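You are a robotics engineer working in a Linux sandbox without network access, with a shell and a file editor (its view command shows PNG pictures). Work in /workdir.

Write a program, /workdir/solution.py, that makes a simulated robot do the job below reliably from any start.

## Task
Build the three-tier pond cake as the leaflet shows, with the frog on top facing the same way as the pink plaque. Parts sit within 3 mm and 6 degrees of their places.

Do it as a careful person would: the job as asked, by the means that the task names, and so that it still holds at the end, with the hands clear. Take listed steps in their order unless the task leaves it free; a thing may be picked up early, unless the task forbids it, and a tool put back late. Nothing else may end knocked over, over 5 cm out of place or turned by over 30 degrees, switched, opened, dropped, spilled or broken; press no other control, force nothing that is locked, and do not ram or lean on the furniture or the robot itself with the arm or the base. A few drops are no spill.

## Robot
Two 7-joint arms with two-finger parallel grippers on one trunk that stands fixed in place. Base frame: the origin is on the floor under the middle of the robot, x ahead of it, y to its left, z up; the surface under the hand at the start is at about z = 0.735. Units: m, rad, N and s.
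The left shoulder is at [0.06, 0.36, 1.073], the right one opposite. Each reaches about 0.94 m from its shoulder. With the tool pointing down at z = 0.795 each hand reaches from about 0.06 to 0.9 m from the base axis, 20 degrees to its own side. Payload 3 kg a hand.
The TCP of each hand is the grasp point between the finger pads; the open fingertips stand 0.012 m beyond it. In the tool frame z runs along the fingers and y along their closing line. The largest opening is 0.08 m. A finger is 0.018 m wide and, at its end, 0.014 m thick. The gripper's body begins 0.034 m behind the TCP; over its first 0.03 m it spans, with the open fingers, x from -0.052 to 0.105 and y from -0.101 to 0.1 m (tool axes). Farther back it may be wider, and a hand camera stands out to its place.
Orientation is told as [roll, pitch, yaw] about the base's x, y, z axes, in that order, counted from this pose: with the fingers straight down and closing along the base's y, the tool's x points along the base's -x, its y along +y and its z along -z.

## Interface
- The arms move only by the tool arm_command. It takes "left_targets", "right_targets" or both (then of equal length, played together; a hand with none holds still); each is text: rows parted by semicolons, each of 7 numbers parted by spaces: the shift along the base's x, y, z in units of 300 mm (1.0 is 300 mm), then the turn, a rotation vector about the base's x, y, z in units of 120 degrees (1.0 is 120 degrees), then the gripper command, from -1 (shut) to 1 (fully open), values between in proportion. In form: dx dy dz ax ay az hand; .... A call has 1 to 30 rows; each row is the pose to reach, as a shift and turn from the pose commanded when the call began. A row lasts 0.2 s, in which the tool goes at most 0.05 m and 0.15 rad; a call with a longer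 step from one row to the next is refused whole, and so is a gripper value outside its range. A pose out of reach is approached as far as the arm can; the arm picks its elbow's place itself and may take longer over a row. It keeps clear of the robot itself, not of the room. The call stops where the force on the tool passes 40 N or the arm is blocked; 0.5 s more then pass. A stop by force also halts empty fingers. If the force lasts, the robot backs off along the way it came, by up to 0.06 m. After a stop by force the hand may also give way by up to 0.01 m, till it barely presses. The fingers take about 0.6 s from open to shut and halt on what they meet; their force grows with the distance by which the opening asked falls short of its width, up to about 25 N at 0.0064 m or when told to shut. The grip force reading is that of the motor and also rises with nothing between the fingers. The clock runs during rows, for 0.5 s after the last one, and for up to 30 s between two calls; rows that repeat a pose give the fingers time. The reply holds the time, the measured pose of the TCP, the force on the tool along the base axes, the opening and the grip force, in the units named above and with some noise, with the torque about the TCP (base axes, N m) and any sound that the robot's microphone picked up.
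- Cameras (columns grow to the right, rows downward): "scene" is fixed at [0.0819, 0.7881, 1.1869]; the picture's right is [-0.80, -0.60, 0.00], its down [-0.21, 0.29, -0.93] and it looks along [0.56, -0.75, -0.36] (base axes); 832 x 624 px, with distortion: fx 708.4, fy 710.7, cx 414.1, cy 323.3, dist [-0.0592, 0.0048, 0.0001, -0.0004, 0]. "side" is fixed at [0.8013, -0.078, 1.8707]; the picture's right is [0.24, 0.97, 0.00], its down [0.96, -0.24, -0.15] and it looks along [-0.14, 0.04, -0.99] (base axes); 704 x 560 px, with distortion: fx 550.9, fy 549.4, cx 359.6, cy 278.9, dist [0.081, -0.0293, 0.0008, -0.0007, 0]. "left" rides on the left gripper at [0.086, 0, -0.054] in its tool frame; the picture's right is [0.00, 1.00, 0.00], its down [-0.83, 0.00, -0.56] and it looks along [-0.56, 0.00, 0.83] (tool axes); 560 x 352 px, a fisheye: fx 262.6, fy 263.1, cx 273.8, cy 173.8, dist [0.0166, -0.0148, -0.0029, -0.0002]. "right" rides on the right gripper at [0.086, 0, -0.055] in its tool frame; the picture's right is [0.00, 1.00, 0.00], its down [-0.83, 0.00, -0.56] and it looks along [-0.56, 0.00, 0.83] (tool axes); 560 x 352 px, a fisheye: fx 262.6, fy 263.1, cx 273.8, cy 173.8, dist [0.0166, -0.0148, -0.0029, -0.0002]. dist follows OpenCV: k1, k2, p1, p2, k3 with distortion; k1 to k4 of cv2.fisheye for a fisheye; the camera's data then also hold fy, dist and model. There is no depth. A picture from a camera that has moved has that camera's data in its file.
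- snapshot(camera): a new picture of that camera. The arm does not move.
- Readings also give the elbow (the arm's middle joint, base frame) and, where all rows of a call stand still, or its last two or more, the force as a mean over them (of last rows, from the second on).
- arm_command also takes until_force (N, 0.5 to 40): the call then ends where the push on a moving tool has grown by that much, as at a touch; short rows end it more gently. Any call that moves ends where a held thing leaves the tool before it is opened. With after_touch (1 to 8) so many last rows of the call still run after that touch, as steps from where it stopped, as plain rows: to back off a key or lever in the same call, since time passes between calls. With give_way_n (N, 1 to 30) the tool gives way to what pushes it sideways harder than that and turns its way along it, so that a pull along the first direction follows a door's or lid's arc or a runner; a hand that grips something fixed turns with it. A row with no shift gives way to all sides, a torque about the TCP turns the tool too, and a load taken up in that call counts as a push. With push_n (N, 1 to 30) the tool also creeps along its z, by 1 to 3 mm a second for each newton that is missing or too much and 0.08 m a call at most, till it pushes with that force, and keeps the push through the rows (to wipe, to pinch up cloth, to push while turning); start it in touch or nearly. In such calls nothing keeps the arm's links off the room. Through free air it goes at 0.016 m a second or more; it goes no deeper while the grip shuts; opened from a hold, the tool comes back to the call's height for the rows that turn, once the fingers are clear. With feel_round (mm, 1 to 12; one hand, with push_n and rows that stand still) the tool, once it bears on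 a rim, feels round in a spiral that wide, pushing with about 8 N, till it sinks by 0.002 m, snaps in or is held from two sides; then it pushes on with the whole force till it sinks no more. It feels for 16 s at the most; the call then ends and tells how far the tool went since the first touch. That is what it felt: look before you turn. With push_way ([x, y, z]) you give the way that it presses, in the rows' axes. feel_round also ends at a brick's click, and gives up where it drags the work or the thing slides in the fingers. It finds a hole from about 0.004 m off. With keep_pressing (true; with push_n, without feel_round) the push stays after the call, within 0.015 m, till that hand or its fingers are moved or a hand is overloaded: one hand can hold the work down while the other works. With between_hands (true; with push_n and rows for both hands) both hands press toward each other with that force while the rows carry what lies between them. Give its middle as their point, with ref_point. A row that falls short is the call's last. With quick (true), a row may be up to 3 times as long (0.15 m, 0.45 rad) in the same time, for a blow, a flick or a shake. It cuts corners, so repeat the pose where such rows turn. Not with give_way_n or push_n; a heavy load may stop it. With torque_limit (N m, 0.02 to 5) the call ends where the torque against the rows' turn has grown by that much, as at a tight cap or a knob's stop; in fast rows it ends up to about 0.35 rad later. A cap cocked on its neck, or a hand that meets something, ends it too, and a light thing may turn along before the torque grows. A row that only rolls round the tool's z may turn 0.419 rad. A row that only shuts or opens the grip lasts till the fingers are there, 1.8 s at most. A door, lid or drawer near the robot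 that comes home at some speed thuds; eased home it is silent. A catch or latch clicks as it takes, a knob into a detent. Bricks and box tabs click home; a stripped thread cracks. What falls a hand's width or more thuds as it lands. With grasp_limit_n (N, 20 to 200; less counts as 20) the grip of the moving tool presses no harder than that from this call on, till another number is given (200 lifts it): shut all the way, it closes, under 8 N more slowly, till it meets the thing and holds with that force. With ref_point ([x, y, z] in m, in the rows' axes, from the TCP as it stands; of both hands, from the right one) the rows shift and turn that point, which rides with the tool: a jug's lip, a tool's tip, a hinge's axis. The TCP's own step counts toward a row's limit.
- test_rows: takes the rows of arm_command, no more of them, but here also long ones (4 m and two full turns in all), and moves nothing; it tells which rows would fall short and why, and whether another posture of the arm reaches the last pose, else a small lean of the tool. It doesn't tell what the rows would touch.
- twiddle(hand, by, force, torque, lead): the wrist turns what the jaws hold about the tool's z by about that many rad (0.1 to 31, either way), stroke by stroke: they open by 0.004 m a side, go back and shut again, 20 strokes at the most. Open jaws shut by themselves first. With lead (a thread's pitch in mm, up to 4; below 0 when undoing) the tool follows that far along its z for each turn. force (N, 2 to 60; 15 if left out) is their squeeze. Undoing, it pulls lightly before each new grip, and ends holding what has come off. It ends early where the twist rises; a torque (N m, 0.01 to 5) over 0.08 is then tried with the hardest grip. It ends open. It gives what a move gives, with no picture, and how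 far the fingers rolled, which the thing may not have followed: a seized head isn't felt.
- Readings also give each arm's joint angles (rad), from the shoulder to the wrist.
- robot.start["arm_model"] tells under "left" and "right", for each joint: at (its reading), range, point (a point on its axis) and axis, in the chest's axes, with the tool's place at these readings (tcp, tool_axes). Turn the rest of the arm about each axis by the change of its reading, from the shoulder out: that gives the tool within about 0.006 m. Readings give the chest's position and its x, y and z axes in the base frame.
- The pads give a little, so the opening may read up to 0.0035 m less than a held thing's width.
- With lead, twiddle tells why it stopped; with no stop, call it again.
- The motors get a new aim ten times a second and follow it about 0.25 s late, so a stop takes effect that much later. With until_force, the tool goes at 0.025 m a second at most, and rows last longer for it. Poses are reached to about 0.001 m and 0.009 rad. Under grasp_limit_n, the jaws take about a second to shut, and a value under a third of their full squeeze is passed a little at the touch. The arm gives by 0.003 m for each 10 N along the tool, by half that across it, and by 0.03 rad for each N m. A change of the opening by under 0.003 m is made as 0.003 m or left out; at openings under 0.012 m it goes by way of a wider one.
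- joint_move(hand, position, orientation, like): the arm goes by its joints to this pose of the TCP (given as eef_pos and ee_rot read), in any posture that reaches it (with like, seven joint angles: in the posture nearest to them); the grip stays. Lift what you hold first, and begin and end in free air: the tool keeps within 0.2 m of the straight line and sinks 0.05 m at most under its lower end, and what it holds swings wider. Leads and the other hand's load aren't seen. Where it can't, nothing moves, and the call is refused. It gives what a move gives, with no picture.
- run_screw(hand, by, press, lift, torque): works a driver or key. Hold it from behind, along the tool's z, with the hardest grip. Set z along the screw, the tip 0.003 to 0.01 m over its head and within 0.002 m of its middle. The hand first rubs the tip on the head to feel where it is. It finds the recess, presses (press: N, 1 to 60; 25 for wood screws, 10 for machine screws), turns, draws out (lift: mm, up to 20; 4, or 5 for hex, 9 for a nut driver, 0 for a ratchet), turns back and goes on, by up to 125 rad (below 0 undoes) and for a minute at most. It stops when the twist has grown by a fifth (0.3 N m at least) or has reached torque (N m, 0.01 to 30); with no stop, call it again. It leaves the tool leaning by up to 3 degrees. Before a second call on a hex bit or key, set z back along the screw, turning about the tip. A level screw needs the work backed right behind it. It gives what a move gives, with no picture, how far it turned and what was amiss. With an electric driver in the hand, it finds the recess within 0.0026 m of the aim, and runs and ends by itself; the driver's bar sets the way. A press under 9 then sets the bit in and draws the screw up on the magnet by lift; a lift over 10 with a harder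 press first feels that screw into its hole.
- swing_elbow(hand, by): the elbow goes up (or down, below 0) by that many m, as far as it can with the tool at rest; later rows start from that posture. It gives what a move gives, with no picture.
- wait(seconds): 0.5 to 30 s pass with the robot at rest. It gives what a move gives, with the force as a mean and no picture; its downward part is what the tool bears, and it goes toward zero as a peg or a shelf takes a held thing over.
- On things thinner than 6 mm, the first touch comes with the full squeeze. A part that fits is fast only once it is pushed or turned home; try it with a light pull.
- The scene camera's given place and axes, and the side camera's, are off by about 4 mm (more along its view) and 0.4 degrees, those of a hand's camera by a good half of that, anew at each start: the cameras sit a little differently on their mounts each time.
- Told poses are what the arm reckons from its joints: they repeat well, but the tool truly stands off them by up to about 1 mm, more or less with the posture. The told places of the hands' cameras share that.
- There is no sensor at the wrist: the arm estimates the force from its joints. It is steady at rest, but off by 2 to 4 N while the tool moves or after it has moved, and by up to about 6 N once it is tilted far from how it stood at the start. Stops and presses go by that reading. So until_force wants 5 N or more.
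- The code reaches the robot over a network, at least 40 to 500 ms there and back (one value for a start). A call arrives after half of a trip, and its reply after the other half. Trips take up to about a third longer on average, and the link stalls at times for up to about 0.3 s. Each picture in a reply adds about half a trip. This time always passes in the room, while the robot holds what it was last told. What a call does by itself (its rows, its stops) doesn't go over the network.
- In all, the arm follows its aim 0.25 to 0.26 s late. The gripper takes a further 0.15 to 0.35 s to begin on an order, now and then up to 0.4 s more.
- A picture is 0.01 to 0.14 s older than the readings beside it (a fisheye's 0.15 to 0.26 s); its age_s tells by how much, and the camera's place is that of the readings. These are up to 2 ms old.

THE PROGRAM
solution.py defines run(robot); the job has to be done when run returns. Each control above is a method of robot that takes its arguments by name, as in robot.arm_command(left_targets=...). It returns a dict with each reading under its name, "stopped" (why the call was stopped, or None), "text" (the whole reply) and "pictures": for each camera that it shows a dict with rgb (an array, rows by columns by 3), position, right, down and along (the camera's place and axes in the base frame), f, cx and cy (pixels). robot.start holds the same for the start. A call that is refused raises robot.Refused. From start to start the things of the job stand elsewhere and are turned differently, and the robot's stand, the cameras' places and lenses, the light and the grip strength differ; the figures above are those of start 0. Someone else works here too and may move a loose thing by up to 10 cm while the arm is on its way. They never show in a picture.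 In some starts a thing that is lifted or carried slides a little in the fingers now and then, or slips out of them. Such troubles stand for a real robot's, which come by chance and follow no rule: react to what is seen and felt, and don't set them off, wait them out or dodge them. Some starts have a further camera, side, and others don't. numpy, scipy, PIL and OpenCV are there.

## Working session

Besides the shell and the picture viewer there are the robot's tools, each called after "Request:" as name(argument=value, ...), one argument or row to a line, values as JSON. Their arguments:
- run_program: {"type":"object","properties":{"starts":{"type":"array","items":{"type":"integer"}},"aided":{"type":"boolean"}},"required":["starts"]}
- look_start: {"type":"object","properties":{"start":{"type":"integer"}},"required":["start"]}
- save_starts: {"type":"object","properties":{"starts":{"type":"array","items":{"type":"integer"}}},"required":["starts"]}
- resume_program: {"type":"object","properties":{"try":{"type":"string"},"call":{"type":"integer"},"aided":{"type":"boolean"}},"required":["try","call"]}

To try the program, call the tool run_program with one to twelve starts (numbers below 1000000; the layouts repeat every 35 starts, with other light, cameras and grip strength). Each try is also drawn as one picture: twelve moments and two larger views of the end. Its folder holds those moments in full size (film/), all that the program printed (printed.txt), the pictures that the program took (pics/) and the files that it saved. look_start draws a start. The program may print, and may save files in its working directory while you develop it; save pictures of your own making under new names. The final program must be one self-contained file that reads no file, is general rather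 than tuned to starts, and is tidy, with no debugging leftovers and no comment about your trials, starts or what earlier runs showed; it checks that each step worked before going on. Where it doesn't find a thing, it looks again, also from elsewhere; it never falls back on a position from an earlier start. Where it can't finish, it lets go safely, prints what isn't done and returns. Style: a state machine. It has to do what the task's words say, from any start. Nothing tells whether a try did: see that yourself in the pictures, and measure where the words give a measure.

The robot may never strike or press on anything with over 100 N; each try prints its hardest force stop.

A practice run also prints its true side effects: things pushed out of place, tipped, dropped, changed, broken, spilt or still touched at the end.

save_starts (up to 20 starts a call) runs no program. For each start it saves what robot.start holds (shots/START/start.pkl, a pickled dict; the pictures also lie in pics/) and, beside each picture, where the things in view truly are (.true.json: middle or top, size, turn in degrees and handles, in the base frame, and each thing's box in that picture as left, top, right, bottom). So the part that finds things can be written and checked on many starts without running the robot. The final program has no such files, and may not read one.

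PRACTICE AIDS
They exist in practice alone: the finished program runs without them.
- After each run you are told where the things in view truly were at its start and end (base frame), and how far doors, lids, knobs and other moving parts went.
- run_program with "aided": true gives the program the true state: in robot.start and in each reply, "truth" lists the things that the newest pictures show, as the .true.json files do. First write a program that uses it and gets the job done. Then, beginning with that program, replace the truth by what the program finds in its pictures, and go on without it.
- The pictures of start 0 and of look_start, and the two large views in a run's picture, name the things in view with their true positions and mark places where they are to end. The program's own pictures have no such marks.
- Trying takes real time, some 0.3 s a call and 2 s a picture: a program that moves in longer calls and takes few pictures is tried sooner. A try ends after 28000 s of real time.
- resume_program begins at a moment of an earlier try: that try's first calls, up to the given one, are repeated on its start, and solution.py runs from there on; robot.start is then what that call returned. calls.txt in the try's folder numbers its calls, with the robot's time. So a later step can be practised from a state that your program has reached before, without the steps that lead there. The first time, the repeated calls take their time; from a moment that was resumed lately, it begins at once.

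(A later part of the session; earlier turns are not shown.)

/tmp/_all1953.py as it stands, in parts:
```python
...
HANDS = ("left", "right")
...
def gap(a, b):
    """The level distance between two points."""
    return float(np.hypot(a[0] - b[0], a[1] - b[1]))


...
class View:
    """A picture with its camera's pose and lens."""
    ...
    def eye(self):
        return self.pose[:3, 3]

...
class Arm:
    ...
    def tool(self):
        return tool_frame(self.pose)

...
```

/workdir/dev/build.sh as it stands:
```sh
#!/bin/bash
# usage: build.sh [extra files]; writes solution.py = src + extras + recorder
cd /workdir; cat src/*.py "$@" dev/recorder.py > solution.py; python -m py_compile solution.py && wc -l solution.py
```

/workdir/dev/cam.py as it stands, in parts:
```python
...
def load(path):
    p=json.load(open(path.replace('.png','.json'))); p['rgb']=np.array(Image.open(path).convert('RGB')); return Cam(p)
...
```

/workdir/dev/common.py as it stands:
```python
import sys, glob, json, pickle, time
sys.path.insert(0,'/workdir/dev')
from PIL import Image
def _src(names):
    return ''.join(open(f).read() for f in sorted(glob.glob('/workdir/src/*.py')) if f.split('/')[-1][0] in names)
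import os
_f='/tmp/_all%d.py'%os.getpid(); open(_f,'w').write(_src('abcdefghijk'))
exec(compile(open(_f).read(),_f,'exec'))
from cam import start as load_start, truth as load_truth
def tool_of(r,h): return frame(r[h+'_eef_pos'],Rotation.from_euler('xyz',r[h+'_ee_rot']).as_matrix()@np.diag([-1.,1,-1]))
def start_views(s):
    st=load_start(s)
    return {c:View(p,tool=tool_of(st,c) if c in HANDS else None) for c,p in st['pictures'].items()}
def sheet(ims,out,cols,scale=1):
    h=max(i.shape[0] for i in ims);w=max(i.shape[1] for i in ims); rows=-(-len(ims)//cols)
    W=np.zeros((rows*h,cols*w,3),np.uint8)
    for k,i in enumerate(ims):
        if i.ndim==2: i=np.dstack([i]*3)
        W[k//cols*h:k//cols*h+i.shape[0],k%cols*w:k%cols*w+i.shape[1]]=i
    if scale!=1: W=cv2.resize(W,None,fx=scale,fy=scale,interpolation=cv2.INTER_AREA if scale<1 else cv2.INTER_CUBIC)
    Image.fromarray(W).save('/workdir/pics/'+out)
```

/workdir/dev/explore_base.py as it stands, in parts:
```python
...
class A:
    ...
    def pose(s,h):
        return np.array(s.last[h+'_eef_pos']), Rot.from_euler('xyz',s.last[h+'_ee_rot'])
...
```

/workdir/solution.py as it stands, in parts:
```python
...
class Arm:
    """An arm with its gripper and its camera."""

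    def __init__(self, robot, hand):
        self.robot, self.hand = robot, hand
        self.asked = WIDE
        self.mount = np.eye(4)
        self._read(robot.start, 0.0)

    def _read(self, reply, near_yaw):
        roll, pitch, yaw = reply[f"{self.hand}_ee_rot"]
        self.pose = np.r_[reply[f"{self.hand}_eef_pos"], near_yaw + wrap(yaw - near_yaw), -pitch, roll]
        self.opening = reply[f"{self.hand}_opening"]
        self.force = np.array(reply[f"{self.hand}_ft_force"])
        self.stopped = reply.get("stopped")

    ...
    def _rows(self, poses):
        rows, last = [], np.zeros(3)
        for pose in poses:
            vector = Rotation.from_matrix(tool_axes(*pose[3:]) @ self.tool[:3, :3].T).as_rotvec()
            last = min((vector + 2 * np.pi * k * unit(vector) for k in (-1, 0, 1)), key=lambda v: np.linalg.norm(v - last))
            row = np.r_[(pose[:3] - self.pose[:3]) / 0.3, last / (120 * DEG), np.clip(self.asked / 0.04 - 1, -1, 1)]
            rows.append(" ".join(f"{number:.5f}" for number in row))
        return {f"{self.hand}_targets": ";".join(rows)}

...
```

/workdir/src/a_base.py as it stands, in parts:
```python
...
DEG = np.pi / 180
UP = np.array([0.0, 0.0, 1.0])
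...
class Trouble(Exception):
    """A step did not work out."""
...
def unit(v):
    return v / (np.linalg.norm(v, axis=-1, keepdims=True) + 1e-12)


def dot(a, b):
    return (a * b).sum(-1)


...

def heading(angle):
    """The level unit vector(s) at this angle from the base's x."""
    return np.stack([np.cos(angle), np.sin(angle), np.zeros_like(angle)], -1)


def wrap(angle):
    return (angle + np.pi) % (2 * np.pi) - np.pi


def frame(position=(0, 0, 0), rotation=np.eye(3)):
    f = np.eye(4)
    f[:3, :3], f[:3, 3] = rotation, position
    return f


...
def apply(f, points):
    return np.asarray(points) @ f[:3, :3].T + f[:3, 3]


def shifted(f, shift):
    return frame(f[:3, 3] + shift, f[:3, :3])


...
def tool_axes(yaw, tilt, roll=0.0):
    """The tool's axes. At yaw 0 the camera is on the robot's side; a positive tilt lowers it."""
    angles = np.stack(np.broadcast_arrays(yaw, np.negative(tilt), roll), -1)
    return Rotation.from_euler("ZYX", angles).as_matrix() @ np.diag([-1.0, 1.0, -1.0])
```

```bash
cd /workdir; cat > src/f_arm.py <<'EOF'


# ---------------------------------------------------------------- arms

# An arm is always used with its elbow up. Its six angles are then: the bearing of its plane, the rise of
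# the upper arm, the dip of the forearm, and the wrist's roll, bend and twist.
SHOULDERS = {"left": np.array([0.06, 0.36, 1.073]), "right": np.array([0.06, -0.36, 1.073])}
SIDE = {"left": 1, "right": -1}
UPPER_ARM, FOREARM, WRIST_OFFSET, HAND_LENGTH = 0.3266, 0.3928, 0.088, 0.207
UPPER_KINK, FORE_KINK = 14.6 * DEG, 12.1 * DEG
TWIST_MIDDLE, TWIST_SPAN = -0.785, 2.7
HAND_TO_TOOL = np.array([[0.0, 0, 1], [0, 1, 0], [-1, 0, 0]])
WIDE = 0.08
Links = namedtuple("Links", "elbow wrist fore_axes flange tool")


def euler(order, *angles):
    angles = np.stack(np.broadcast_arrays(*angles), -1)
    return Rotation.from_euler(order, angles.reshape(-1, len(order))).as_matrix().reshape(angles.shape[:-1] + (3, 3))


def angles_for(hand, tools):
    """The arm's angles at these tool frames, and whether it gets there with room to spare."""
    hand_axes = tools[..., :3, :3] @ HAND_TO_TOOL.T
    along, side = hand_axes[..., 0], SIDE[hand]
    wrist = flange = tools[..., :3, 3] - HAND_LENGTH * along
    for _ in range(12):
        line = wrist - SHOULDERS[hand]
        stretch = np.linalg.norm(line, axis=-1)
        bearing, slope = np.arctan2(line[..., 1], line[..., 0]), np.arcsin(line[..., 2] / stretch)
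        rise, dip = (np.arccos(np.clip((a * a + stretch ** 2 - b * b) / (2 * a * stretch), -1, 1)) + sign * slope
                     for a, b, sign in ((UPPER_ARM, FOREARM, 1), (FOREARM, UPPER_ARM, -1)))
        forearm = heading(bearing) * np.cos(dip + FORE_KINK)[..., None] - UP * np.sin(dip + FORE_KINK)[..., None]
        goal = flange - WRIST_OFFSET * unit(forearm - along * dot(forearm, along)[..., None])
        miss, wrist = np.linalg.norm(goal - wrist, axis=-1), (goal + wrist) / 2
    m = np.swapaxes(euler("ZY", bearing, dip + FORE_KINK), -1, -2) @ hand_axes
    roll, bend = np.arctan2(m[..., 1, 0], -m[..., 2, 0]), np.arccos(np.clip(m[..., 0, 0], -1, 1))
    off_middle = wrap(-side * np.arctan2(m[..., 0, 1], m[..., 0, 2]) - TWIST_MIDDLE)
    fine = ((miss < 0.003) & (stretch > 0.24) & (stretch < 0.698) & (bend > 0.35) & (bend < 2.8)
            & (abs(roll) < 2.5) & (abs(off_middle) < TWIST_SPAN))
    return np.stack([bearing, rise, dip, roll, bend, side * (off_middle + TWIST_MIDDLE)], -1), fine


def links_at(hand, angles):
    bearing, rise, dip, roll, bend, twist = np.moveaxis(angles, -1, 0)
    elbow = SHOULDERS[hand] + UPPER_ARM * euler("ZY", bearing, -rise)[..., 0]
    wrist = elbow + FOREARM * euler("ZY", bearing, dip)[..., 0]
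    fore_axes = euler("ZYX", bearing, dip + FORE_KINK, roll)
    flange = wrist + WRIST_OFFSET * (fore_axes @ euler("Y", bend))[..., 2]
    axes = fore_axes @ euler("YX", bend, -twist) @ HAND_TO_TOOL
    return Links(elbow, wrist, fore_axes, flange, frame(flange + HAND_LENGTH * axes[..., 2], axes))


def joints_of(hand, angles):
    """The robot's seven joint angles for the arm's six."""
    bearing, rise, dip, roll, bend, twist = angles
    side = SIDE[hand]
    return [float(q) for q in (-side * bearing, np.pi / 2 - rise - UPPER_KINK, 0, rise + dip + UPPER_KINK + FORE_KINK,
                               -side * roll, bend, side * twist)]


class Arm:
    """An arm with its gripper and its camera."""

    def __init__(self, robot, hand):
        self.robot, self.hand = robot, hand
        self.asked = WIDE
        self.mount = np.eye(4)
        self._read(robot.start)

    def _read(self, reply):
        roll, pitch, yaw = reply[f"{self.hand}_ee_rot"]
        self.tool = frame(reply[f"{self.hand}_eef_pos"], tool_axes(yaw, -pitch, roll))
        self.opening = reply[f"{self.hand}_opening"]
        self.force = np.array(reply[f"{self.hand}_ft_force"])
        self.stopped = reply.get("stopped")

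    def _way(self, tool):
        return tool[:3, 3] - self.tool[:3, 3], Rotation.from_matrix(tool[:3, :3] @ self.tool[:3, :3].T).as_rotvec()

    def at(self, tool, shift, angle):
        way = self._way(tool)
        return np.linalg.norm(way[0]) < shift and np.linalg.norm(way[1]) < angle

    def _rows(self, tool, step=0.04, rest=0, **options):
        """Moves straight to the tool frame; False where the robot stopped on the way."""
        shift, vector = self._way(tool)
        count = min(int(max(np.linalg.norm(shift) / step, np.linalg.norm(vector) / 0.12)) + 1, 30 - rest)
        way, jaws = np.r_[shift / 0.3, vector / (120 * DEG)], np.clip(self.asked / 0.04 - 1, -1, 1)
        rows = (np.r_[way * min(k / count, 1), jaws] for k in range(1, count + rest + 1))
        text = ";".join(" ".join(f"{number:.5f}" for number in row) for row in rows)
        self._read(self.robot.arm_command(**{f"{self.hand}_targets": text}, **options))
        return not self.stopped

    def _check(self, tool):
        if self.stopped or not self.at(tool, 0.008, 0.06):
            raise Trouble(f"the {self.hand} arm did not get there: {self.stopped or 'it fell short'}")

    def go(self, tool):
        """Moves straight through free air."""
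        self._rows(tool, rest=1)
        self._check(tool)

    def swing(self, tool):
        """Moves through free air by its joints."""
        axes = Rotation.from_matrix(tool[:3, :3] @ tool_axes(0, 0))
        self._read(self.robot.joint_move(hand=self.hand, position=tool[:3, 3].tolist(),
                                         orientation=axes.as_euler("xyz").tolist(),
                                         like=joints_of(self.hand, angles_for(self.hand, tool)[0])))
        self._check(tool)

    def settle(self, tool):
        """Moves straight to the tool frame as exactly as it can."""
        for _ in range(4):
            if not self.at(tool, 0.0004, 0.008):
                self._rows(tool)
        self._check(tool)

    def feel_to(self, tool, force):
        """Moves gently toward the tool frame; False where it met something first."""
        return self._rows(tool, step=0.005, until_force=force)

    def set_jaws(self, opening):
        self.asked = opening
        self._rows(self.tool, rest=2, grasp_limit_n=20)

    def look(self):
        reply = self.robot.snapshot(camera=self.hand)
        return View(reply["pictures"][self.hand], self.mount, self.tool, self.opening)
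EOF
python - <<'EOF'
p='/workdir/src/a_base.py'; s=open(p).read()
s=s.replace('''    f = np.eye(4)
    f[:3, :3], f[:3, 3] = rotation, position
    return f
''','''    """A pose, or an array of them, as 4 x 4 matrices."""
    f = np.zeros(np.broadcast_shapes(np.shape(position)[:-1], rotation.shape[:-2]) + (4, 4))
    f[..., :3, :3], f[..., :3, 3], f[..., 3, 3] = rotation, position, 1
    return f
''')
s=s.replace('''def heading(angle):''','''def euler(order, *angles):
    """Rotations about the turning axes, in this order, for arrays of angles."""
    angles = np.stack(np.broadcast_arrays(*angles), -1)
    return Rotation.from_euler(order, angles.reshape(-1, len(order))).as_matrix().reshape(angles.shape[:-1] + (3, 3))


def heading(angle):''')
s=s.replace('''    angles = np.stack(np.broadcast_arrays(yaw, np.negative(tilt), roll), -1)
    return Rotation.from_euler("ZYX", angles).as_matrix() @ np.diag([-1.0, 1.0, -1.0])''','''    return euler("ZYX", yaw, np.negative(tilt), roll) @ np.diag([-1.0, 1.0, -1.0])''')
s=s.replace('''    return frame(f[:3, 3] + shift, f[:3, :3])''','''    return frame(f[..., :3, 3] + shift, f[..., :3, :3])


def at_height(f, z):
    return shifted(f, UP * (z - f[2, 3]))''')
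s=s.replace('''    return np.asarray(points) @ f[:3, :3].T + f[:3, 3]''','''    """The points (n x 3) of a frame, or of each of an array of frames, in the frame's parent."""
    return points @ np.swapaxes(f[..., :3, :3], -1, -2) + f[..., None, :3, 3]''')
open(p,'w').write(s)
p='/workdir/src/f_arm.py'; s=open(p).read()
s=s.replace('''def euler(order, *angles):
    angles = np.stack(np.broadcast_arrays(*angles), -1)
    return Rotation.from_euler(order, angles.reshape(-1, len(order))).as_matrix().reshape(angles.shape[:-1] + (3, 3))


''','')
open(p,'w').write(s)
EOF
cd dev; cat > joints.py <<'EOF'
from common import *
np.set_printoptions(precision=2,suppress=True,linewidth=200)
for run in sys.argv[1:]:
    L=pickle.load(open(f'../runs/{run}/log.pkl','rb'))
    for i,(name,kw,r,tag) in enumerate(L):
        if name not in('arm_command','joint_move','swing_elbow') or 'refused' in r: continue
        h=kw.get('hand') or ('left' if 'left_targets' in kw else 'right')
        T=tool_of(r,h); q,ok=angles_for(h,T); K=links_at(h,q)
        print(i,h[0],name[0],T[:3,3],np.array(r[h+'_ee_rot']),'q',np.array(r[h+'_joint angles']),np.array(joints_of(h,q)),ok,'fk %.4f'%abs(K.tool-T).max(),'elbow',np.array(r[h+'_elbow'])-K.elbow,'t %.1f'%r['t'],r['stopped'] or '')
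EOF
python joints.py 010_start0 | tail -16;  python joints.py 009_start2 | tail -6
```

```text
7 l a [0.57 0.03 1.  ] [-0.01 -0.   -2.2 ] q [ 0.69  0.25 -0.12  1.93  0.04  0.97 -1.66] [ 0.57  0.25  0.    1.93  0.    0.97 -1.63] True fk 0.0000 elbow [-0.   -0.01  0.  ] t 20.0 
8 l a [0.57 0.03 1.  ] [0.  0.  0.7] q [ 0.97  0.27 -0.43  1.93  0.13  0.97  1.19] [ 0.58  0.25  0.    1.93 -0.    0.96  1.28] True fk 0.0000 elbow [-0.02 -0.02 -0.  ] t 25.3 
9 l a [0.4  0.36 1.1 ] [0.01 0.   0.  ] q [ 0.72 -0.84 -0.6   2.6  -0.45  1.31  0.42] [ 0.   -0.68  0.    2.63 -0.01  1.2   0.01] True fk 0.0000 elbow [ 0.02  0.16 -0.04] t 27.9 
11 l j [0.4  0.36 1.1 ] [0.01 0.01 0.  ] q [ 0.   -0.68  0.    2.62 -0.01  1.2   0.01] [ 0.   -0.68  0.    2.62 -0.01  1.2   0.01] True fk 0.0000 elbow [ 0. -0.  0.] t 31.2 
12 l j [0.57 0.03 1.  ] [-0.  -0.  -2.8] q [ 0.55  0.25  0.03  1.93 -0.01  0.96 -2.21] [ 0.57  0.25  0.    1.93 -0.    0.97 -2.22] True fk 0.0000 elbow [0. 0. 0.] t 35.1 
13 l j [0.57 0.35 1.  ] [-0.   0.   1.5] q [ 0.18 -0.02 -0.16  2.29  0.    0.87  1.52] [ 0.02 -0.02  0.    2.29  0.01  0.87  1.51] True fk 0.0000 elbow [0. 0. 0.] t 41.0 
14 l j [0.57 0.35 1.  ] [-0.   0.   1.5] q [ 0.18 -0.02 -0.16  2.29  0.    0.87  1.51] [ 0.02 -0.02  0.    2.29  0.01  0.87  1.51] True fk 0.0000 elbow [0. 0. 0.] t 41.9 
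15 l j [0.57 0.2  1.  ] [0. 0. 0.] q [ 0.3   0.04  0.    2.21 -0.01  0.89  0.31] [ 0.3   0.05  0.    2.21 -0.    0.89  0.31] True fk 0.0000 elbow [-0. -0.  0.] t 44.5 
16 l a [0.57 0.2  1.  ] [ 0.    0.   -2.81] q [ 0.23  0.04  0.07  2.21 -0.01  0.89 -2.5 ] [ 0.3   0.04  0.    2.21 -0.    0.89 -2.5 ] True fk 0.0000 elbow [ 0.  0. -0.] t 46.6 
19 l a [0.57 0.2  1.  ] [-0.   1.  -2.8] q [ 0.19 -0.06  0.2   2.48 -1.76  0.6  -0.88] [ 0.39 -0.06  0.    2.48 -1.76  0.61 -0.88] True fk 0.0000 elbow [-0. -0. -0.] t 50.5 
22 l a [0.57 0.2  1.  ] [-0.01  1.   -1.51] q [ 0.35  0.4   0.26  1.82 -0.81  1.7  -0.65] [ 0.58  0.38  0.    1.83 -0.74  1.65 -0.7 ] True fk 0.0000 elbow [ 0.01  0.02 -0.  ] t 54.8 
25 l a [0.57 0.2  1.  ] [-0.   -0.74 -1.5 ] q [-0.08  0.04  0.2   2.3   0.98  0.92 -2.04] [ 0.13  0.04  0.    2.29  0.99  0.92 -2.04] True fk 0.0000 elbow [ 0.  0. -0.] t 59.6 
28 l a [0.57 0.2  1.  ] [-0.01 -0.74 -0.3 ] q [ 0.42  0.05  0.03  2.24  2.42 -0.15 -2.32] [ 0.31  0.02  0.    2.35  0.06  0.03 -0.05] False fk 0.0834 elbow [ 0.01 -0.02 -0.  ] t 64.1 
31 l a [0.57 0.2  1.  ] [-0.01 -0.74 -0.3 ] q [ 0.42  0.05  0.03  2.24  2.42 -0.15 -2.31] [ 0.3   0.02  0.    2.35  0.07  0.03 -0.06] False fk 0.0837 elbow [ 0.01 -0.02 -0.  ] t 66.4 
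32 l a [0.57 0.2  1.  ] [ 0.   0.8 -0.3] q [ 1.05  0.89 -1.1   1.42  0.48  2.05 -0.43] [ 0.3   0.56  0.    1.45 -0.    1.93  0.  ] True fk 0.0000 elbow [-0.03 -0.13 -0.05] t 72.1 
35 l a [0.57 0.2  1.  ] [-0.  0.  0.] q [ 1.73  0.7  -1.57  2.15  0.79  1.14 -0.24] [0.31 0.05 0.   2.21 0.   0.89 0.3 ] True fk 0.0000 elbow [-0.04 -0.18 -0.07] t 75.8 
26 r a [ 0.67 -0.11  0.95] [ 0.   -0.01 -0.  ] q [ 0.3   0.46  0.11  1.75 -0.07  0.93  0.44] [ 0.4   0.46  0.    1.75 -0.    0.93  0.4 ] True fk 0.0000 elbow [ 0.   -0.01  0.  ] t 43.5 
28 r a [ 0.43 -0.11  0.95] [-0. -0. -0.] q [ 0.39 -0.11  0.21  2.54  0.03  0.7   0.59] [ 0.61 -0.11  0.    2.54 -0.01  0.7   0.61] True fk 0.0000 elbow [-0.    0.01  0.  ] t 46.0 
30 r a [0.57 0.03 0.9 ] [0.01 0.   2.25] q [ 0.34  0.5   0.35  1.86 -0.22  0.83 -1.45] [ 0.66  0.48  0.    1.86 -0.    0.81 -1.59] True fk 0.0000 elbow [ 0.03 -0.03 -0.  ] t 51.4 
32 r a [0.57 0.03 0.9 ] [-0.    0.01  0.67] q [ 0.53  0.49  0.13  1.84 -0.09  0.82  0.03] [ 0.65  0.49  0.    1.84 -0.    0.82 -0.02] True fk 0.0000 elbow [ 0.01 -0.01 -0.  ] t 55.9 
34 r a [0.57 0.02 0.9 ] [ 0.    0.   -0.72] q [ 0.72  0.48 -0.09  1.86  0.06  0.81  1.32] [0.64 0.48 0.   1.86 0.   0.8  1.36] True fk 0.0000 elbow [-0.01  0.01 -0.  ] t 60.2 
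36 r a [ 0.41 -0.22  1.12] [ 0.   -0.   -0.22] q [ 0.56 -0.59 -0.16  2.51 -0.1   1.21  0.68] [ 0.37 -0.58  0.    2.51 -0.    1.21  0.6 ] True fk 0.0000 elbow [ 0.01 -0.03 -0.  ] t 64.7 stopped in row 14 (right hand): the arm was blocked (forearm on something outside); the commanded pose is now the measured one
```

```bash
cd /workdir; cat > dev/collect1.py <<'EOF'


def run(robot):
    arms = {h: Arm(robot, h) for h in HANDS}
    T = {}
    def note(reply):
        for t in reply.get("truth", []):
            for k in list(T):
                if k[0] == t["name"] and np.linalg.norm(np.array(k[1]) - t["centre"]) < 0.01: del T[k]
            T[(t["name"], tuple(t["centre"]))] = t
    note(robot.start)
    def snap(a, tag):
        robot.tag = tag
        note(robot.snapshot(camera=a.hand))
        robot.tag = None
    def P(x, y, z, yaw=0.0, tilt=0.0): return frame((x, y, z), tool_axes(yaw, tilt))
    ok = lambda h, p: angles_for(h, p)[1]
    PARK = {"left": P(0.40, 0.48, 1.10), "right": P(0.42, -0.36, 1.10)}
    for h, a in arms.items():
        a.swing(P(0.42, 0.26 if h == "left" else -0.33, 1.12))
        snap(a, ("overview",))
    cake = np.array([t for t in T.values() if "large" in t["name"]][0]["centre"])
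    def aim(h, target, yaw, tilt, back, height):
        axes = tool_axes(yaw, tilt)
        eye = target - back * heading(np.array(yaw)) + UP * height
        return frame(eye - axes @ [0.086, 0, -0.054], axes)
    def hop(a, pose, z=0.91):
        if a.tool[2, 3] < z - 0.02: a.go(at_height(a.tool, z))
        a.swing(at_height(pose, max(z, pose[2, 3])))
        if pose[2, 3] < z: a.go(pose)
    rng = np.random.default_rng(int(cake[0] * 1e4))
    for h, a in arms.items():
        ys = (0.40, 0.13) if h == "left" else (-0.36, -0.13)
        for dx, dy in ((-0.14, ys[0]), (0.10, ys[0]), (0.10, ys[1]), (-0.14, ys[1])):
            p = P(cake[0] + dx, cake[1] + dy, 0.95)
            while not ok(h, p) and p[0, 3] > 0.6: p[0, 3] -= 0.01
            while not ok(h, p): p[0, 3] += 0.01
            a.swing(p); snap(a, ("survey",))
        top = np.r_[cake[:2], 0.806]
        for yaw in (60, -30, -130):
            p = aim(h, top, SIDE[h] * yaw * DEG, 0, 0.08, 0.16)
            if ok(h, p):
                hop(a, p); snap(a, ("calib",))
        done = []
        while True:
            todo = [t for t in T.values() if "large" not in t["name"] and (t["centre"][1] > cake[1]) == (h == "left")
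                    and all(gap(t["centre"], d) > 0.01 for d in done)]
            if not todo: break
            t = min(todo, key=lambda t: gap(t["centre"], a.tool[:3, 3])); c = np.array(t["centre"]); done.append(c)
            near_high = any(("middle" in o["name"] and gap(o["centre"], c) < 0.14) for o in T.values())
            z = 0.875 if near_high else 0.84 if gap(c, cake) < 0.16 or "pillar" in t["name"] else 0.825
            out = np.arctan2(*(c - SHOULDERS[h])[1::-1])
            far = c[0] > cake[0] + 0.1 and c[1] < cake[1] + 0.05
            wall = c[1] < cake[1] - 0.40
            for tilt in (0, 10, 20, 28):
                yaw = (0 if far else out + rng.uniform(-1.0, 1.0)) if tilt == 0 else out
                p = P(*c[:2], z + (0.02 if tilt else 0), yaw, tilt * DEG)
                if far: p[0, 3] -= 0.03
                if wall: p[1, 3] = cake[1] - 0.40
                if ok(h, p) and ok(h, at_height(p, 0.91)):
                    try:
                        hop(a, p); snap(a, ("close", t["name"], tuple(c)))
                    except (Trouble, robot.Refused) as e: print(t["name"], e)
                    break
            else: print("no reach", t["name"], c)
        hop(a, PARK[h])
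EOF
dev/build.sh dev/collect1.py
```

```text
453 solution.py
```

Request:
run_program(
  starts=[2,26,9,12,14,33],
  aided=true,
)

```text
start 2: the program ran to its end; ended at 80 s after 58 calls; force stops 0; side effects: none; picture: runs/011_start2/film.png
truly, at the start (base frame, m): large show cake middle [0.569, 0.025, 0.771], turned -87.0 degrees; cake pillar middle [0.521, 0.382, 0.765], turned 123.0 degrees; cake pillar middle [0.69, 0.277, 0.765], turned -103.0 degrees; cake pillar middle [0.407, 0.308, 0.765], turned -160.0 degrees; cake pillar middle [0.4, 0.242, 0.765], turned -100.0 degrees; middle cake tier middle [0.57, 0.251, 0.787], turned 94.0 degrees; small cake tier middle [0.761, 0.207, 0.76], turned 25.0 degrees; lily pad middle [0.408, 0.398, 0.742], turned 122.0 degrees; sugar frog middle [0.431, -0.348, 0.754], turned 123.0 degrees; white sugar lily middle [0.459, -0.463, 0.753], turned -31.0 degrees; pink sugar lily middle [0.413, -0.287, 0.755], turned 177.0 degrees; yellow sugar lily middle [0.432, -0.166, 0.755], turned 160.0 degrees; white sugar lily middle [0.732, -0.342, 0.753], turned 166.0 degrees; yellow sugar lily middle [0.747, 0.1, 0.755], turned -88.0 degrees; white sugar lily middle [0.476, -0.216, 0.753], turned 26.0 degrees; pink sugar lily middle [0.397, -0.229, 0.755], turned 57.0 degrees
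truly, at the end (base frame, m): large show cake middle [0.569, 0.025, 0.771], turned -87.0 degrees; cake pillar middle [0.521, 0.382, 0.765], turned 123.0 degrees; cake pillar middle [0.69, 0.277, 0.765], turned -103.0 degrees; cake pillar middle [0.407, 0.308, 0.765], turned -160.0 degrees; cake pillar middle [0.4, 0.242, 0.765], turned -100.0 degrees; middle cake tier middle [0.57, 0.251, 0.787], turned 94.0 degrees; small cake tier middle [0.761, 0.207, 0.76], turned 25.0 degrees; lily pad middle [0.408, 0.398, 0.742], turned 122.0 degrees; sugar frog middle [0.431, -0.348, 0.754], turned 123.0 degrees; white sugar lily middle [0.459, -0.463, 0.753], turned -31.0 degrees; pink sugar lily middle [0.413, -0.287, 0.755], turned 177.0 degrees; yellow sugar lily middle [0.432, -0.166, 0.755], turned 160.0 degrees; white sugar lily middle [0.732, -0.342, 0.753], turned 166.0 degrees; yellow sugar lily middle [0.747, 0.1, 0.755], turned -88.0 degrees; white sugar lily middle [0.476, -0.216, 0.753], turned 26.0 degrees; pink sugar lily middle [0.397, -0.229, 0.755], turned 57.0 degrees
no reach lily pad [0.408 0.398 0.742]
no reach cake pillar [0.407 0.308 0.765]
no reach cake pillar [0.4   0.242 0.765]
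no reach yellow sugar lily [ 0.432 -0.166  0.755]
no reach white sugar lily [ 0.476 -0.216  0.753]
no reach pink sugar lily [ 0.397 -0.229  0.755]
no reach pink sugar lily [ 0.413 -0.287  0.755]
no reach sugar frog [ 0.431 -0.348  0.754]
no reach white sugar lily [ 0.459 -0.463  0.753]
calls 59 wall 101 in calls 100

start 26: the program ran to its end; ended at 110 s after 93 calls; force stops 0; side effects: none; picture: runs/011_start26/film.png
truly, at the start (base frame, m): large show cake middle [0.735, 0.02, 0.771], turned -90.0 degrees; cake pillar middle [0.562, 0.157, 0.765], turned 48.0 degrees; cake pillar middle [0.72, 0.224, 0.765], turned -144.0 degrees; cake pillar middle [0.664, 0.283, 0.765], turned 58.0 degrees; cake pillar middle [0.653, 0.449, 0.745], turned 169.0 degrees; middle cake tier middle [0.895, 0.277, 0.787], turned -26.0 degrees; small cake tier middle [0.812, 0.415, 0.76], turned 3.0 degrees; lily pad middle [0.539, 0.368, 0.742], turned -4.0 degrees; sugar frog middle [0.531, -0.178, 0.754], turned -54.0 degrees; white sugar lily middle [0.566, 0.058, 0.753], turned 21.0 degrees; pink sugar lily middle [0.576, -0.253, 0.755], turned 58.0 degrees; yellow sugar lily middle [0.591, -0.322, 0.755], turned -141.0 degrees; white sugar lily middle [0.545, -0.006, 0.753], turned -74.0 degrees; yellow sugar lily middle [0.78, -0.427, 0.755], turned -120.0 degrees; white sugar lily middle [0.664, -0.466, 0.753], turned 7.0 degrees; pink sugar lily middle [0.85, -0.322, 0.755], turned -82.0 degrees
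truly, at the end (base frame, m): large show cake middle [0.735, 0.02, 0.771], turned -90.0 degrees; cake pillar middle [0.562, 0.157, 0.765], turned 48.0 degrees; cake pillar middle [0.72, 0.224, 0.765], turned -144.0 degrees; cake pillar middle [0.664, 0.283, 0.765], turned 58.0 degrees; cake pillar middle [0.653, 0.449, 0.745], turned 169.0 degrees; middle cake tier middle [0.895, 0.277, 0.787], turned -26.0 degrees; small cake tier middle [0.812, 0.415, 0.76], turned 3.0 degrees; lily pad middle [0.539, 0.368, 0.742], turned -4.0 degrees; sugar frog middle [0.531, -0.178, 0.754], turned -54.0 degrees; white sugar lily middle [0.566, 0.058, 0.753], turned 21.0 degrees; pink sugar lily middle [0.576, -0.253, 0.755], turned 58.0 degrees; yellow sugar lily middle [0.591, -0.322, 0.755], turned -141.0 degrees; white sugar lily middle [0.545, -0.006, 0.753], turned -74.0 degrees; yellow sugar lily middle [0.78, -0.427, 0.755], turned -120.0 degrees; white sugar lily middle [0.664, -0.466, 0.753], turned 7.0 degrees; pink sugar lily middle [0.85, -0.322, 0.755], turned -82.0 degrees
calls 94 wall 131 in calls 131

start 9: the program ran to its end; ended at 117 s after 90 calls; force stops 0; side effects: none; picture: runs/011_start9/film.png
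truly, at the start (base frame, m): large show cake middle [0.685, -0.08, 0.771], turned -90.0 degrees; cake pillar middle [0.51, 0.098, 0.765], turned 93.0 degrees; cake pillar middle [0.497, -0.03, 0.765], turned -170.0 degrees; cake pillar middle [0.518, -0.08, 0.765], turned 102.0 degrees; cake pillar middle [0.752, 0.352, 0.765], turned 44.0 degrees; middle cake tier middle [0.82, 0.194, 0.787], turned -147.0 degrees; small cake tier middle [0.885, 0.354, 0.76], turned -158.0 degrees; lily pad middle [0.661, 0.279, 0.742], turned 34.0 degrees; sugar frog middle [0.496, -0.256, 0.754], turned 125.0 degrees; white sugar lily middle [0.501, -0.329, 0.753], turned -140.0 degrees; pink sugar lily middle [0.502, -0.185, 0.755], turned 152.0 degrees; yellow sugar lily middle [0.825, -0.361, 0.755], turned -125.0 degrees; white sugar lily middle [0.716, -0.527, 0.753], turned 53.0 degrees; yellow sugar lily middle [0.502, -0.428, 0.755], turned -46.0 degrees; white sugar lily middle [0.551, -0.469, 0.753], turned -119.0 degrees; pink sugar lily middle [0.492, -0.479, 0.755], turned -88.0 degrees
truly, at the end (base frame, m): large show cake middle [0.685, -0.08, 0.771], turned -90.0 degrees; cake pillar middle [0.51, 0.098, 0.765], turned 93.0 degrees; cake pillar middle [0.497, -0.03, 0.765], turned -170.0 degrees; cake pillar middle [0.518, -0.08, 0.765], turned 102.0 degrees; cake pillar middle [0.752, 0.352, 0.765], turned 44.0 degrees; middle cake tier middle [0.82, 0.194, 0.787], turned -147.0 degrees; small cake tier middle [0.885, 0.354, 0.76], turned -158.0 degrees; lily pad middle [0.661, 0.279, 0.742], turned 34.0 degrees; sugar frog middle [0.496, -0.256, 0.754], turned 125.0 degrees; white sugar lily middle [0.501, -0.329, 0.753], turned -140.0 degrees; pink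 sugar lily middle [0.502, -0.185, 0.755], turned 152.0 degrees; yellow sugar lily middle [0.825, -0.361, 0.755], turned -125.0 degrees; white sugar lily middle [0.716, -0.527, 0.753], turned 53.0 degrees; yellow sugar lily middle [0.502, -0.428, 0.755], turned -46.0 degrees; white sugar lily middle [0.551, -0.469, 0.753], turned -119.0 degrees; pink sugar lily middle [0.492, -0.479, 0.755], turned -88.0 degrees
no reach white sugar lily [ 0.501 -0.329  0.753]
calls 91 wall 143 in calls 143

start 12: the program ran to its end; ended at 99 s after 74 calls; force stops 0; side effects: none; picture: runs/011_start12/film.png
truly, at the start (base frame, m): large show cake middle [0.585, -0.03, 0.771], turned -90.0 degrees; cake pillar middle [0.743, 0.197, 0.765], turned -9.0 degrees; cake pillar middle [0.408, 0.176, 0.765], turned -128.0 degrees; cake pillar middle [0.427, 0.106, 0.765], turned -149.0 degrees; cake pillar middle [0.762, 0.05, 0.765], turned 148.0 degrees; middle cake tier middle [0.593, 0.233, 0.787], turned -2.0 degrees; small cake tier middle [0.839, 0.185, 0.76], turned 140.0 degrees; lily pad middle [0.637, 0.383, 0.742], turned 8.0 degrees; sugar frog middle [0.419, -0.166, 0.754], turned -5.0 degrees; white sugar lily middle [0.419, -0.082, 0.753], turned 178.0 degrees; pink sugar lily middle [0.448, -0.421, 0.755], turned 133.0 degrees; yellow sugar lily middle [0.413, -0.244, 0.755], turned -101.0 degrees; white sugar lily middle [0.647, -0.516, 0.753], turned 157.0 degrees; yellow sugar lily middle [0.416, -0.491, 0.755], turned -63.0 degrees; white sugar lily middle [0.413, -0.039, 0.753], turned -70.0 degrees; pink sugar lily middle [0.585, -0.347, 0.761], turned -90.0 degrees
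truly, at the end (base frame, m): large show cake middle [0.585, -0.03, 0.771], turned -90.0 degrees; cake pillar middle [0.743, 0.197, 0.765], turned -9.0 degrees; cake pillar middle [0.408, 0.176, 0.765], turned -128.0 degrees; cake pillar middle [0.427, 0.106, 0.765], turned -149.0 degrees; cake pillar middle [0.762, 0.05, 0.765], turned 148.0 degrees; middle cake tier middle [0.593, 0.233, 0.787], turned -2.0 degrees; small cake tier middle [0.839, 0.185, 0.76], turned 140.0 degrees; lily pad middle [0.637, 0.383, 0.742], turned 8.0 degrees; sugar frog middle [0.419, -0.166, 0.754], turned -5.0 degrees; white sugar lily middle [0.419, -0.082, 0.753], turned 178.0 degrees; pink sugar lily middle [0.448, -0.421, 0.755], turned 133.0 degrees; yellow sugar lily middle [0.413, -0.244, 0.755], turned -101.0 degrees; white sugar lily middle [0.647, -0.516, 0.753], turned 157.0 degrees; yellow sugar lily middle [0.416, -0.491, 0.755], turned -63.0 degrees; white sugar lily middle [0.413, -0.039, 0.753], turned -70.0 degrees; pink sugar lily middle [0.585, -0.347, 0.761], turned -90.0 degrees
no reach cake pillar [0.408 0.176 0.765]
no reach sugar frog [ 0.419 -0.166  0.754]
no reach yellow sugar lily [ 0.413 -0.244  0.755]
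no reach pink sugar lily [ 0.448 -0.421  0.755]
no reach yellow sugar lily [ 0.416 -0.491  0.755]
calls 75 wall 121 in calls 121

start 14: the program ran to its end; ended at 131 s after 94 calls; force stops 0; side effects: none; picture: runs/011_start14/film.png
truly, at the start (base frame, m): large show cake middle [0.635, 0.02, 0.771], turned -90.0 degrees; cake pillar middle [0.476, 0.469, 0.765], turned 151.0 degrees; cake pillar middle [0.762, 0.477, 0.765], turned -122.0 degrees; cake pillar middle [0.443, 0.076, 0.765], turned -144.0 degrees; cake pillar middle [0.452, -0.055, 0.765], turned -80.0 degrees; middle cake tier middle [0.63, 0.255, 0.787], turned -110.0 degrees; small cake tier middle [0.818, 0.223, 0.76], turned -30.0 degrees; lily pad middle [0.618, 0.407, 0.742], turned -7.0 degrees; sugar frog middle [0.478, -0.346, 0.754], turned 168.0 degrees; white sugar lily middle [0.785, -0.248, 0.746], turned -68.0 degrees; pink sugar lily middle [0.464, 0.015, 0.755], turned 83.0 degrees; yellow sugar lily middle [0.722, -0.116, 0.748], turned 10.0 degrees; white sugar lily middle [0.577, -0.135, 0.753], turned 68.0 degrees; yellow sugar lily middle [0.484, -0.17, 0.755], turned 167.0 degrees; white sugar lily middle [0.704, -0.482, 0.753], turned -73.0 degrees; pink sugar lily middle [0.629, -0.407, 0.755], turned -47.0 degrees
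truly, at the end (base frame, m): large show cake middle [0.635, 0.02, 0.771], turned -90.0 degrees; cake pillar middle [0.476, 0.469, 0.765], turned 151.0 degrees; cake pillar middle [0.762, 0.477, 0.765], turned -122.0 degrees; cake pillar middle [0.443, 0.076, 0.765], turned -144.0 degrees; cake pillar middle [0.452, -0.055, 0.765], turned -80.0 degrees; middle cake tier middle [0.63, 0.255, 0.787], turned -110.0 degrees; small cake tier middle [0.762, 0.233, 0.76], turned -33.0 degrees; lily pad middle [0.618, 0.407, 0.742], turned -7.0 degrees; sugar frog middle [0.478, -0.346, 0.754], turned 168.0 degrees; white sugar lily middle [0.785, -0.248, 0.746], turned -68.0 degrees; pink sugar lily middle [0.464, 0.015, 0.755], turned 83.0 degrees; yellow sugar lily middle [0.722, -0.116, 0.748], turned 10.0 degrees; white sugar lily middle [0.577, -0.135, 0.753], turned 68.0 degrees; yellow sugar lily middle [0.484, -0.17, 0.755], turned 167.0 degrees; white sugar lily middle [0.704, -0.482, 0.753], turned -73.0 degrees; pink sugar lily middle [0.629, -0.407, 0.755], turned -47.0 degrees
no reach sugar frog [ 0.478 -0.346  0.754]
calls 95 wall 144 in calls 143

start 33: the program ran to its end; ended at 143 s after 90 calls; force stops 0; side effects: none; picture: runs/011_start33/film.png
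truly, at the start (base frame, m): large show cake middle [0.685, 0.02, 0.771], turned -90.0 degrees; cake pillar middle [0.636, 0.355, 0.745], turned -71.0 degrees; cake pillar middle [0.93, 0.206, 0.765], turned 152.0 degrees; cake pillar middle [0.925, 0.374, 0.765], turned -36.0 degrees; cake pillar middle [0.673, 0.197, 0.765], turned -68.0 degrees; middle cake tier middle [0.755, 0.302, 0.787], turned -87.0 degrees; small cake tier middle [0.639, 0.456, 0.76], turned 127.0 degrees; lily pad middle [0.873, 0.126, 0.742], turned -77.0 degrees; sugar frog middle [0.529, -0.359, 0.754], turned 171.0 degrees; white sugar lily middle [0.805, -0.188, 0.753], turned 156.0 degrees; pink sugar lily middle [0.803, -0.447, 0.755], turned -53.0 degrees; yellow sugar lily middle [0.521, -0.248, 0.755], turned 178.0 degrees; white sugar lily middle [0.666, -0.474, 0.753], turned -172.0 degrees; yellow sugar lily middle [0.489, -0.062, 0.755], turned -68.0 degrees; white sugar lily middle [0.743, -0.417, 0.753], turned 10.0 degrees; pink sugar lily middle [0.809, -0.309, 0.755], turned 8.0 degrees
truly, at the end (base frame, m): large show cake middle [0.685, 0.02, 0.771], turned -90.0 degrees; cake pillar middle [0.636, 0.355, 0.745], turned -71.0 degrees; cake pillar middle [0.93, 0.206, 0.765], turned 152.0 degrees; cake pillar middle [0.925, 0.374, 0.765], turned -36.0 degrees; cake pillar middle [0.673, 0.197, 0.765], turned -68.0 degrees; middle cake tier middle [0.755, 0.302, 0.787], turned -87.0 degrees; small cake tier middle [0.639, 0.456, 0.76], turned 127.0 degrees; lily pad middle [0.873, 0.126, 0.742], turned -77.0 degrees; sugar frog middle [0.529, -0.359, 0.754], turned 171.0 degrees; white sugar lily middle [0.805, -0.188, 0.753], turned 156.0 degrees; pink sugar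 lily middle [0.803, -0.447, 0.755], turned -53.0 degrees; yellow sugar lily middle [0.521, -0.248, 0.755], turned 178.0 degrees; white sugar lily middle [0.666, -0.474, 0.753], turned -172.0 degrees; yellow sugar lily middle [0.489, -0.062, 0.755], turned -68.0 degrees; white sugar lily middle [0.743, -0.417, 0.753], turned 10.0 degrees; pink sugar lily middle [0.809, -0.309, 0.755], turned 8.0 degrees
no reach cake pillar [0.93  0.206 0.765]
calls 91 wall 153 in calls 153
```

```bash
cd /workdir; python - <<'EOF'
p='/workdir/src/f_arm.py'; s=open(p).read()
a=s.index('def angles_for'); b=s.index('def links_at')
s=s[:a]+'''def reach_to(hand, wrist):
    """The first three angles that put the wrist there, and its distance from the shoulder."""
    line = wrist - SHOULDERS[hand]
    stretch = np.linalg.norm(line, axis=-1)
    slope = np.arcsin(line[..., 2] / stretch)
    rise, dip = (np.arccos(np.clip((a * a + stretch ** 2 - b * b) / (2 * a * stretch), -1, 1))
                 for a, b in ((UPPER_ARM, FOREARM), (FOREARM, UPPER_ARM)))
    return np.arctan2(line[..., 1], line[..., 0]), rise + slope, dip - slope, stretch


def angles_for(hand, tools):
    """The arm's angles at these tool frames, and whether it gets there with room to spare."""
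    along, across, front = (axis[..., None, :] for axis in np.moveaxis(tools[..., :3, :3] @ HAND_TO_TOOL.T, -1, 0))
    flange = tools[..., None, :3, 3] - HAND_LENGTH * along

    def solve(twist):
        out = front * np.cos(twist)[..., None] - across * np.sin(twist)[..., None]
        hinge = np.cross(out, along)
        bearing, rise, dip, stretch = reach_to(hand, flange - WRIST_OFFSET * out)
        forearm = heading(bearing) * np.cos(dip + FORE_KINK)[..., None] - UP * np.sin(dip + FORE_KINK)[..., None]
        level = heading(bearing + np.pi / 2)
        roll = np.arctan2(dot(np.cross(level, hinge), forearm), dot(level, hinge))
        bend = np.arctan2(dot(forearm, out), dot(forearm, along))
        return np.stack(np.broadcast_arrays(bearing, rise, dip, roll, bend, twist), -1), dot(forearm, hinge), stretch

    twists = SIDE[hand] * np.linspace(*TWIST_RANGE, 28)
    angles, skew, _ = solve(twists)
    roots = (skew[..., 1:] * skew[..., :-1] <= 0) & (angles[..., 1:, 4] > -0.6)
    best = np.where(roots, abs(angles[..., 1:, 3]), 9).argmin(-1)[..., None]
    before, after = (abs(np.take_along_axis(skew, best + k, -1)) for k in (0, 1))
    angles, _, stretch = solve(twists[best] + (twists[1] - twists[0]) * before / (before + after + 1e-12))
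    angles, stretch = angles[..., 0, :], stretch[..., 0]
    roll, bend = abs(angles[..., 3]), angles[..., 4]
    return angles, (roots.any(-1) & (stretch > 0.23) & (stretch < 0.698) & (bend > -0.4) & (bend < 2.8)
                    & (roll < np.where(bend > 0.3, 2.3, 0.5)))


'''+s[b:]
s=s.replace("TWIST_MIDDLE, TWIST_SPAN = -0.785, 2.7","TWIST_RANGE = (-3.48, 1.91)")
open(p,'w').write(s)
EOF
cd dev; python joints.py 010_start0 | tail -9; python - <<'EOF'
from common import *
import time
T=frame(np.random.rand(3000,3)*[.6,.5,.2]+[.3,0,.76],tool_axes(np.random.rand(3000)*6.28,np.random.rand(3000)*1.6-1))
t=time.time(); q,ok=angles_for('left',T); print(time.time()-t,ok.mean(),abs(links_at('left',q).tool-T)[ok].max())
T=frame(np.random.rand(3000,3)*[.2,.5,.2]+[.3,0,.76],tool_axes(np.random.rand(3000)*6.28,0))
q,ok=angles_for('left',T); print(ok.mean(),abs(links_at('left',q).tool-T)[ok].max())
L=pickle.load(open('../runs/011_start14/log.pkl','rb'))
for i,(n,kw,r,tag) in enumerate(L):
    for t in r.get('truth',[]):
        if 'small' in t['name'] and (n=='snapshot'): print(i,r['t'],r['left_eef_pos'],t['centre'],tag)
print([ (i,n,[t['centre'] for t in r.get('truth',[]) if 'small' in t['name']]) for i,(n,kw,r,tag) in enumerate(L[:40]) if n!='snapshot'])
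EOF
```

```text
15 l j [0.57 0.2  1.  ] [0. 0. 0.] q [ 0.3   0.04  0.    2.21 -0.01  0.89  0.31] [ 0.3   0.05  0.    2.21 -0.    0.89  0.31] True fk 0.0000 elbow [-0. -0.  0.] t 44.5 
16 l a [0.57 0.2  1.  ] [ 0.    0.   -2.81] q [ 0.23  0.04  0.07  2.21 -0.01  0.89 -2.5 ] [ 0.3   0.04  0.    2.21 -0.    0.89 -2.5 ] True fk 0.0001 elbow [ 0.  0. -0.] t 46.6 
19 l a [0.57 0.2  1.  ] [-0.   1.  -2.8] q [ 0.19 -0.06  0.2   2.48 -1.76  0.6  -0.88] [ 0.39 -0.06  0.    2.48 -1.76  0.61 -0.88] True fk 0.0000 elbow [-0. -0. -0.] t 50.5 
22 l a [0.57 0.2  1.  ] [-0.01  1.   -1.51] q [ 0.35  0.4   0.26  1.82 -0.81  1.7  -0.65] [ 0.58  0.38  0.    1.83 -0.74  1.65 -0.7 ] True fk 0.0001 elbow [ 0.01  0.02 -0.  ] t 54.8 
25 l a [0.57 0.2  1.  ] [-0.   -0.74 -1.5 ] q [-0.08  0.04  0.2   2.3   0.98  0.92 -2.04] [ 0.13  0.04  0.    2.29  0.99  0.92 -2.04] True fk 0.0001 elbow [ 0.  0. -0.] t 59.6 
28 l a [0.57 0.2  1.  ] [-0.01 -0.74 -0.3 ] q [ 0.42  0.05  0.03  2.24  2.42 -0.15 -2.32] [ 0.3  -0.03  0.    2.67 -0.04 -0.25  0.03] True fk 0.0000 elbow [ 0.02 -0.02 -0.01] t 64.1 
31 l a [0.57 0.2  1.  ] [-0.01 -0.74 -0.3 ] q [ 0.42  0.05  0.03  2.24  2.42 -0.15 -2.31] [ 0.29 -0.03  0.    2.67 -0.04 -0.25  0.04] True fk 0.0000 elbow [ 0.02 -0.02 -0.01] t 66.4 
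32 l a [0.57 0.2  1.  ] [ 0.   0.8 -0.3] q [ 1.05  0.89 -1.1   1.42  0.48  2.05 -0.43] [ 0.3   0.56  0.    1.45 -0.    1.93  0.  ] True fk 0.0001 elbow [-0.03 -0.13 -0.05] t 72.1 
35 l a [0.57 0.2  1.  ] [-0.  0.  0.] q [ 1.73  0.7  -1.57  2.15  0.79  1.14 -0.24] [0.31 0.05 0.   2.21 0.   0.89 0.3 ] True fk 0.0001 elbow [-0.04 -0.18 -0.07] t 75.8 
0.026279926300048828 0.635 0.0018559107023243815
0.6846666666666666 0.0007439782832961399Traceback (most recent call last):
  File "<stdin>", line 10, in <module>
KeyError: 't'
```

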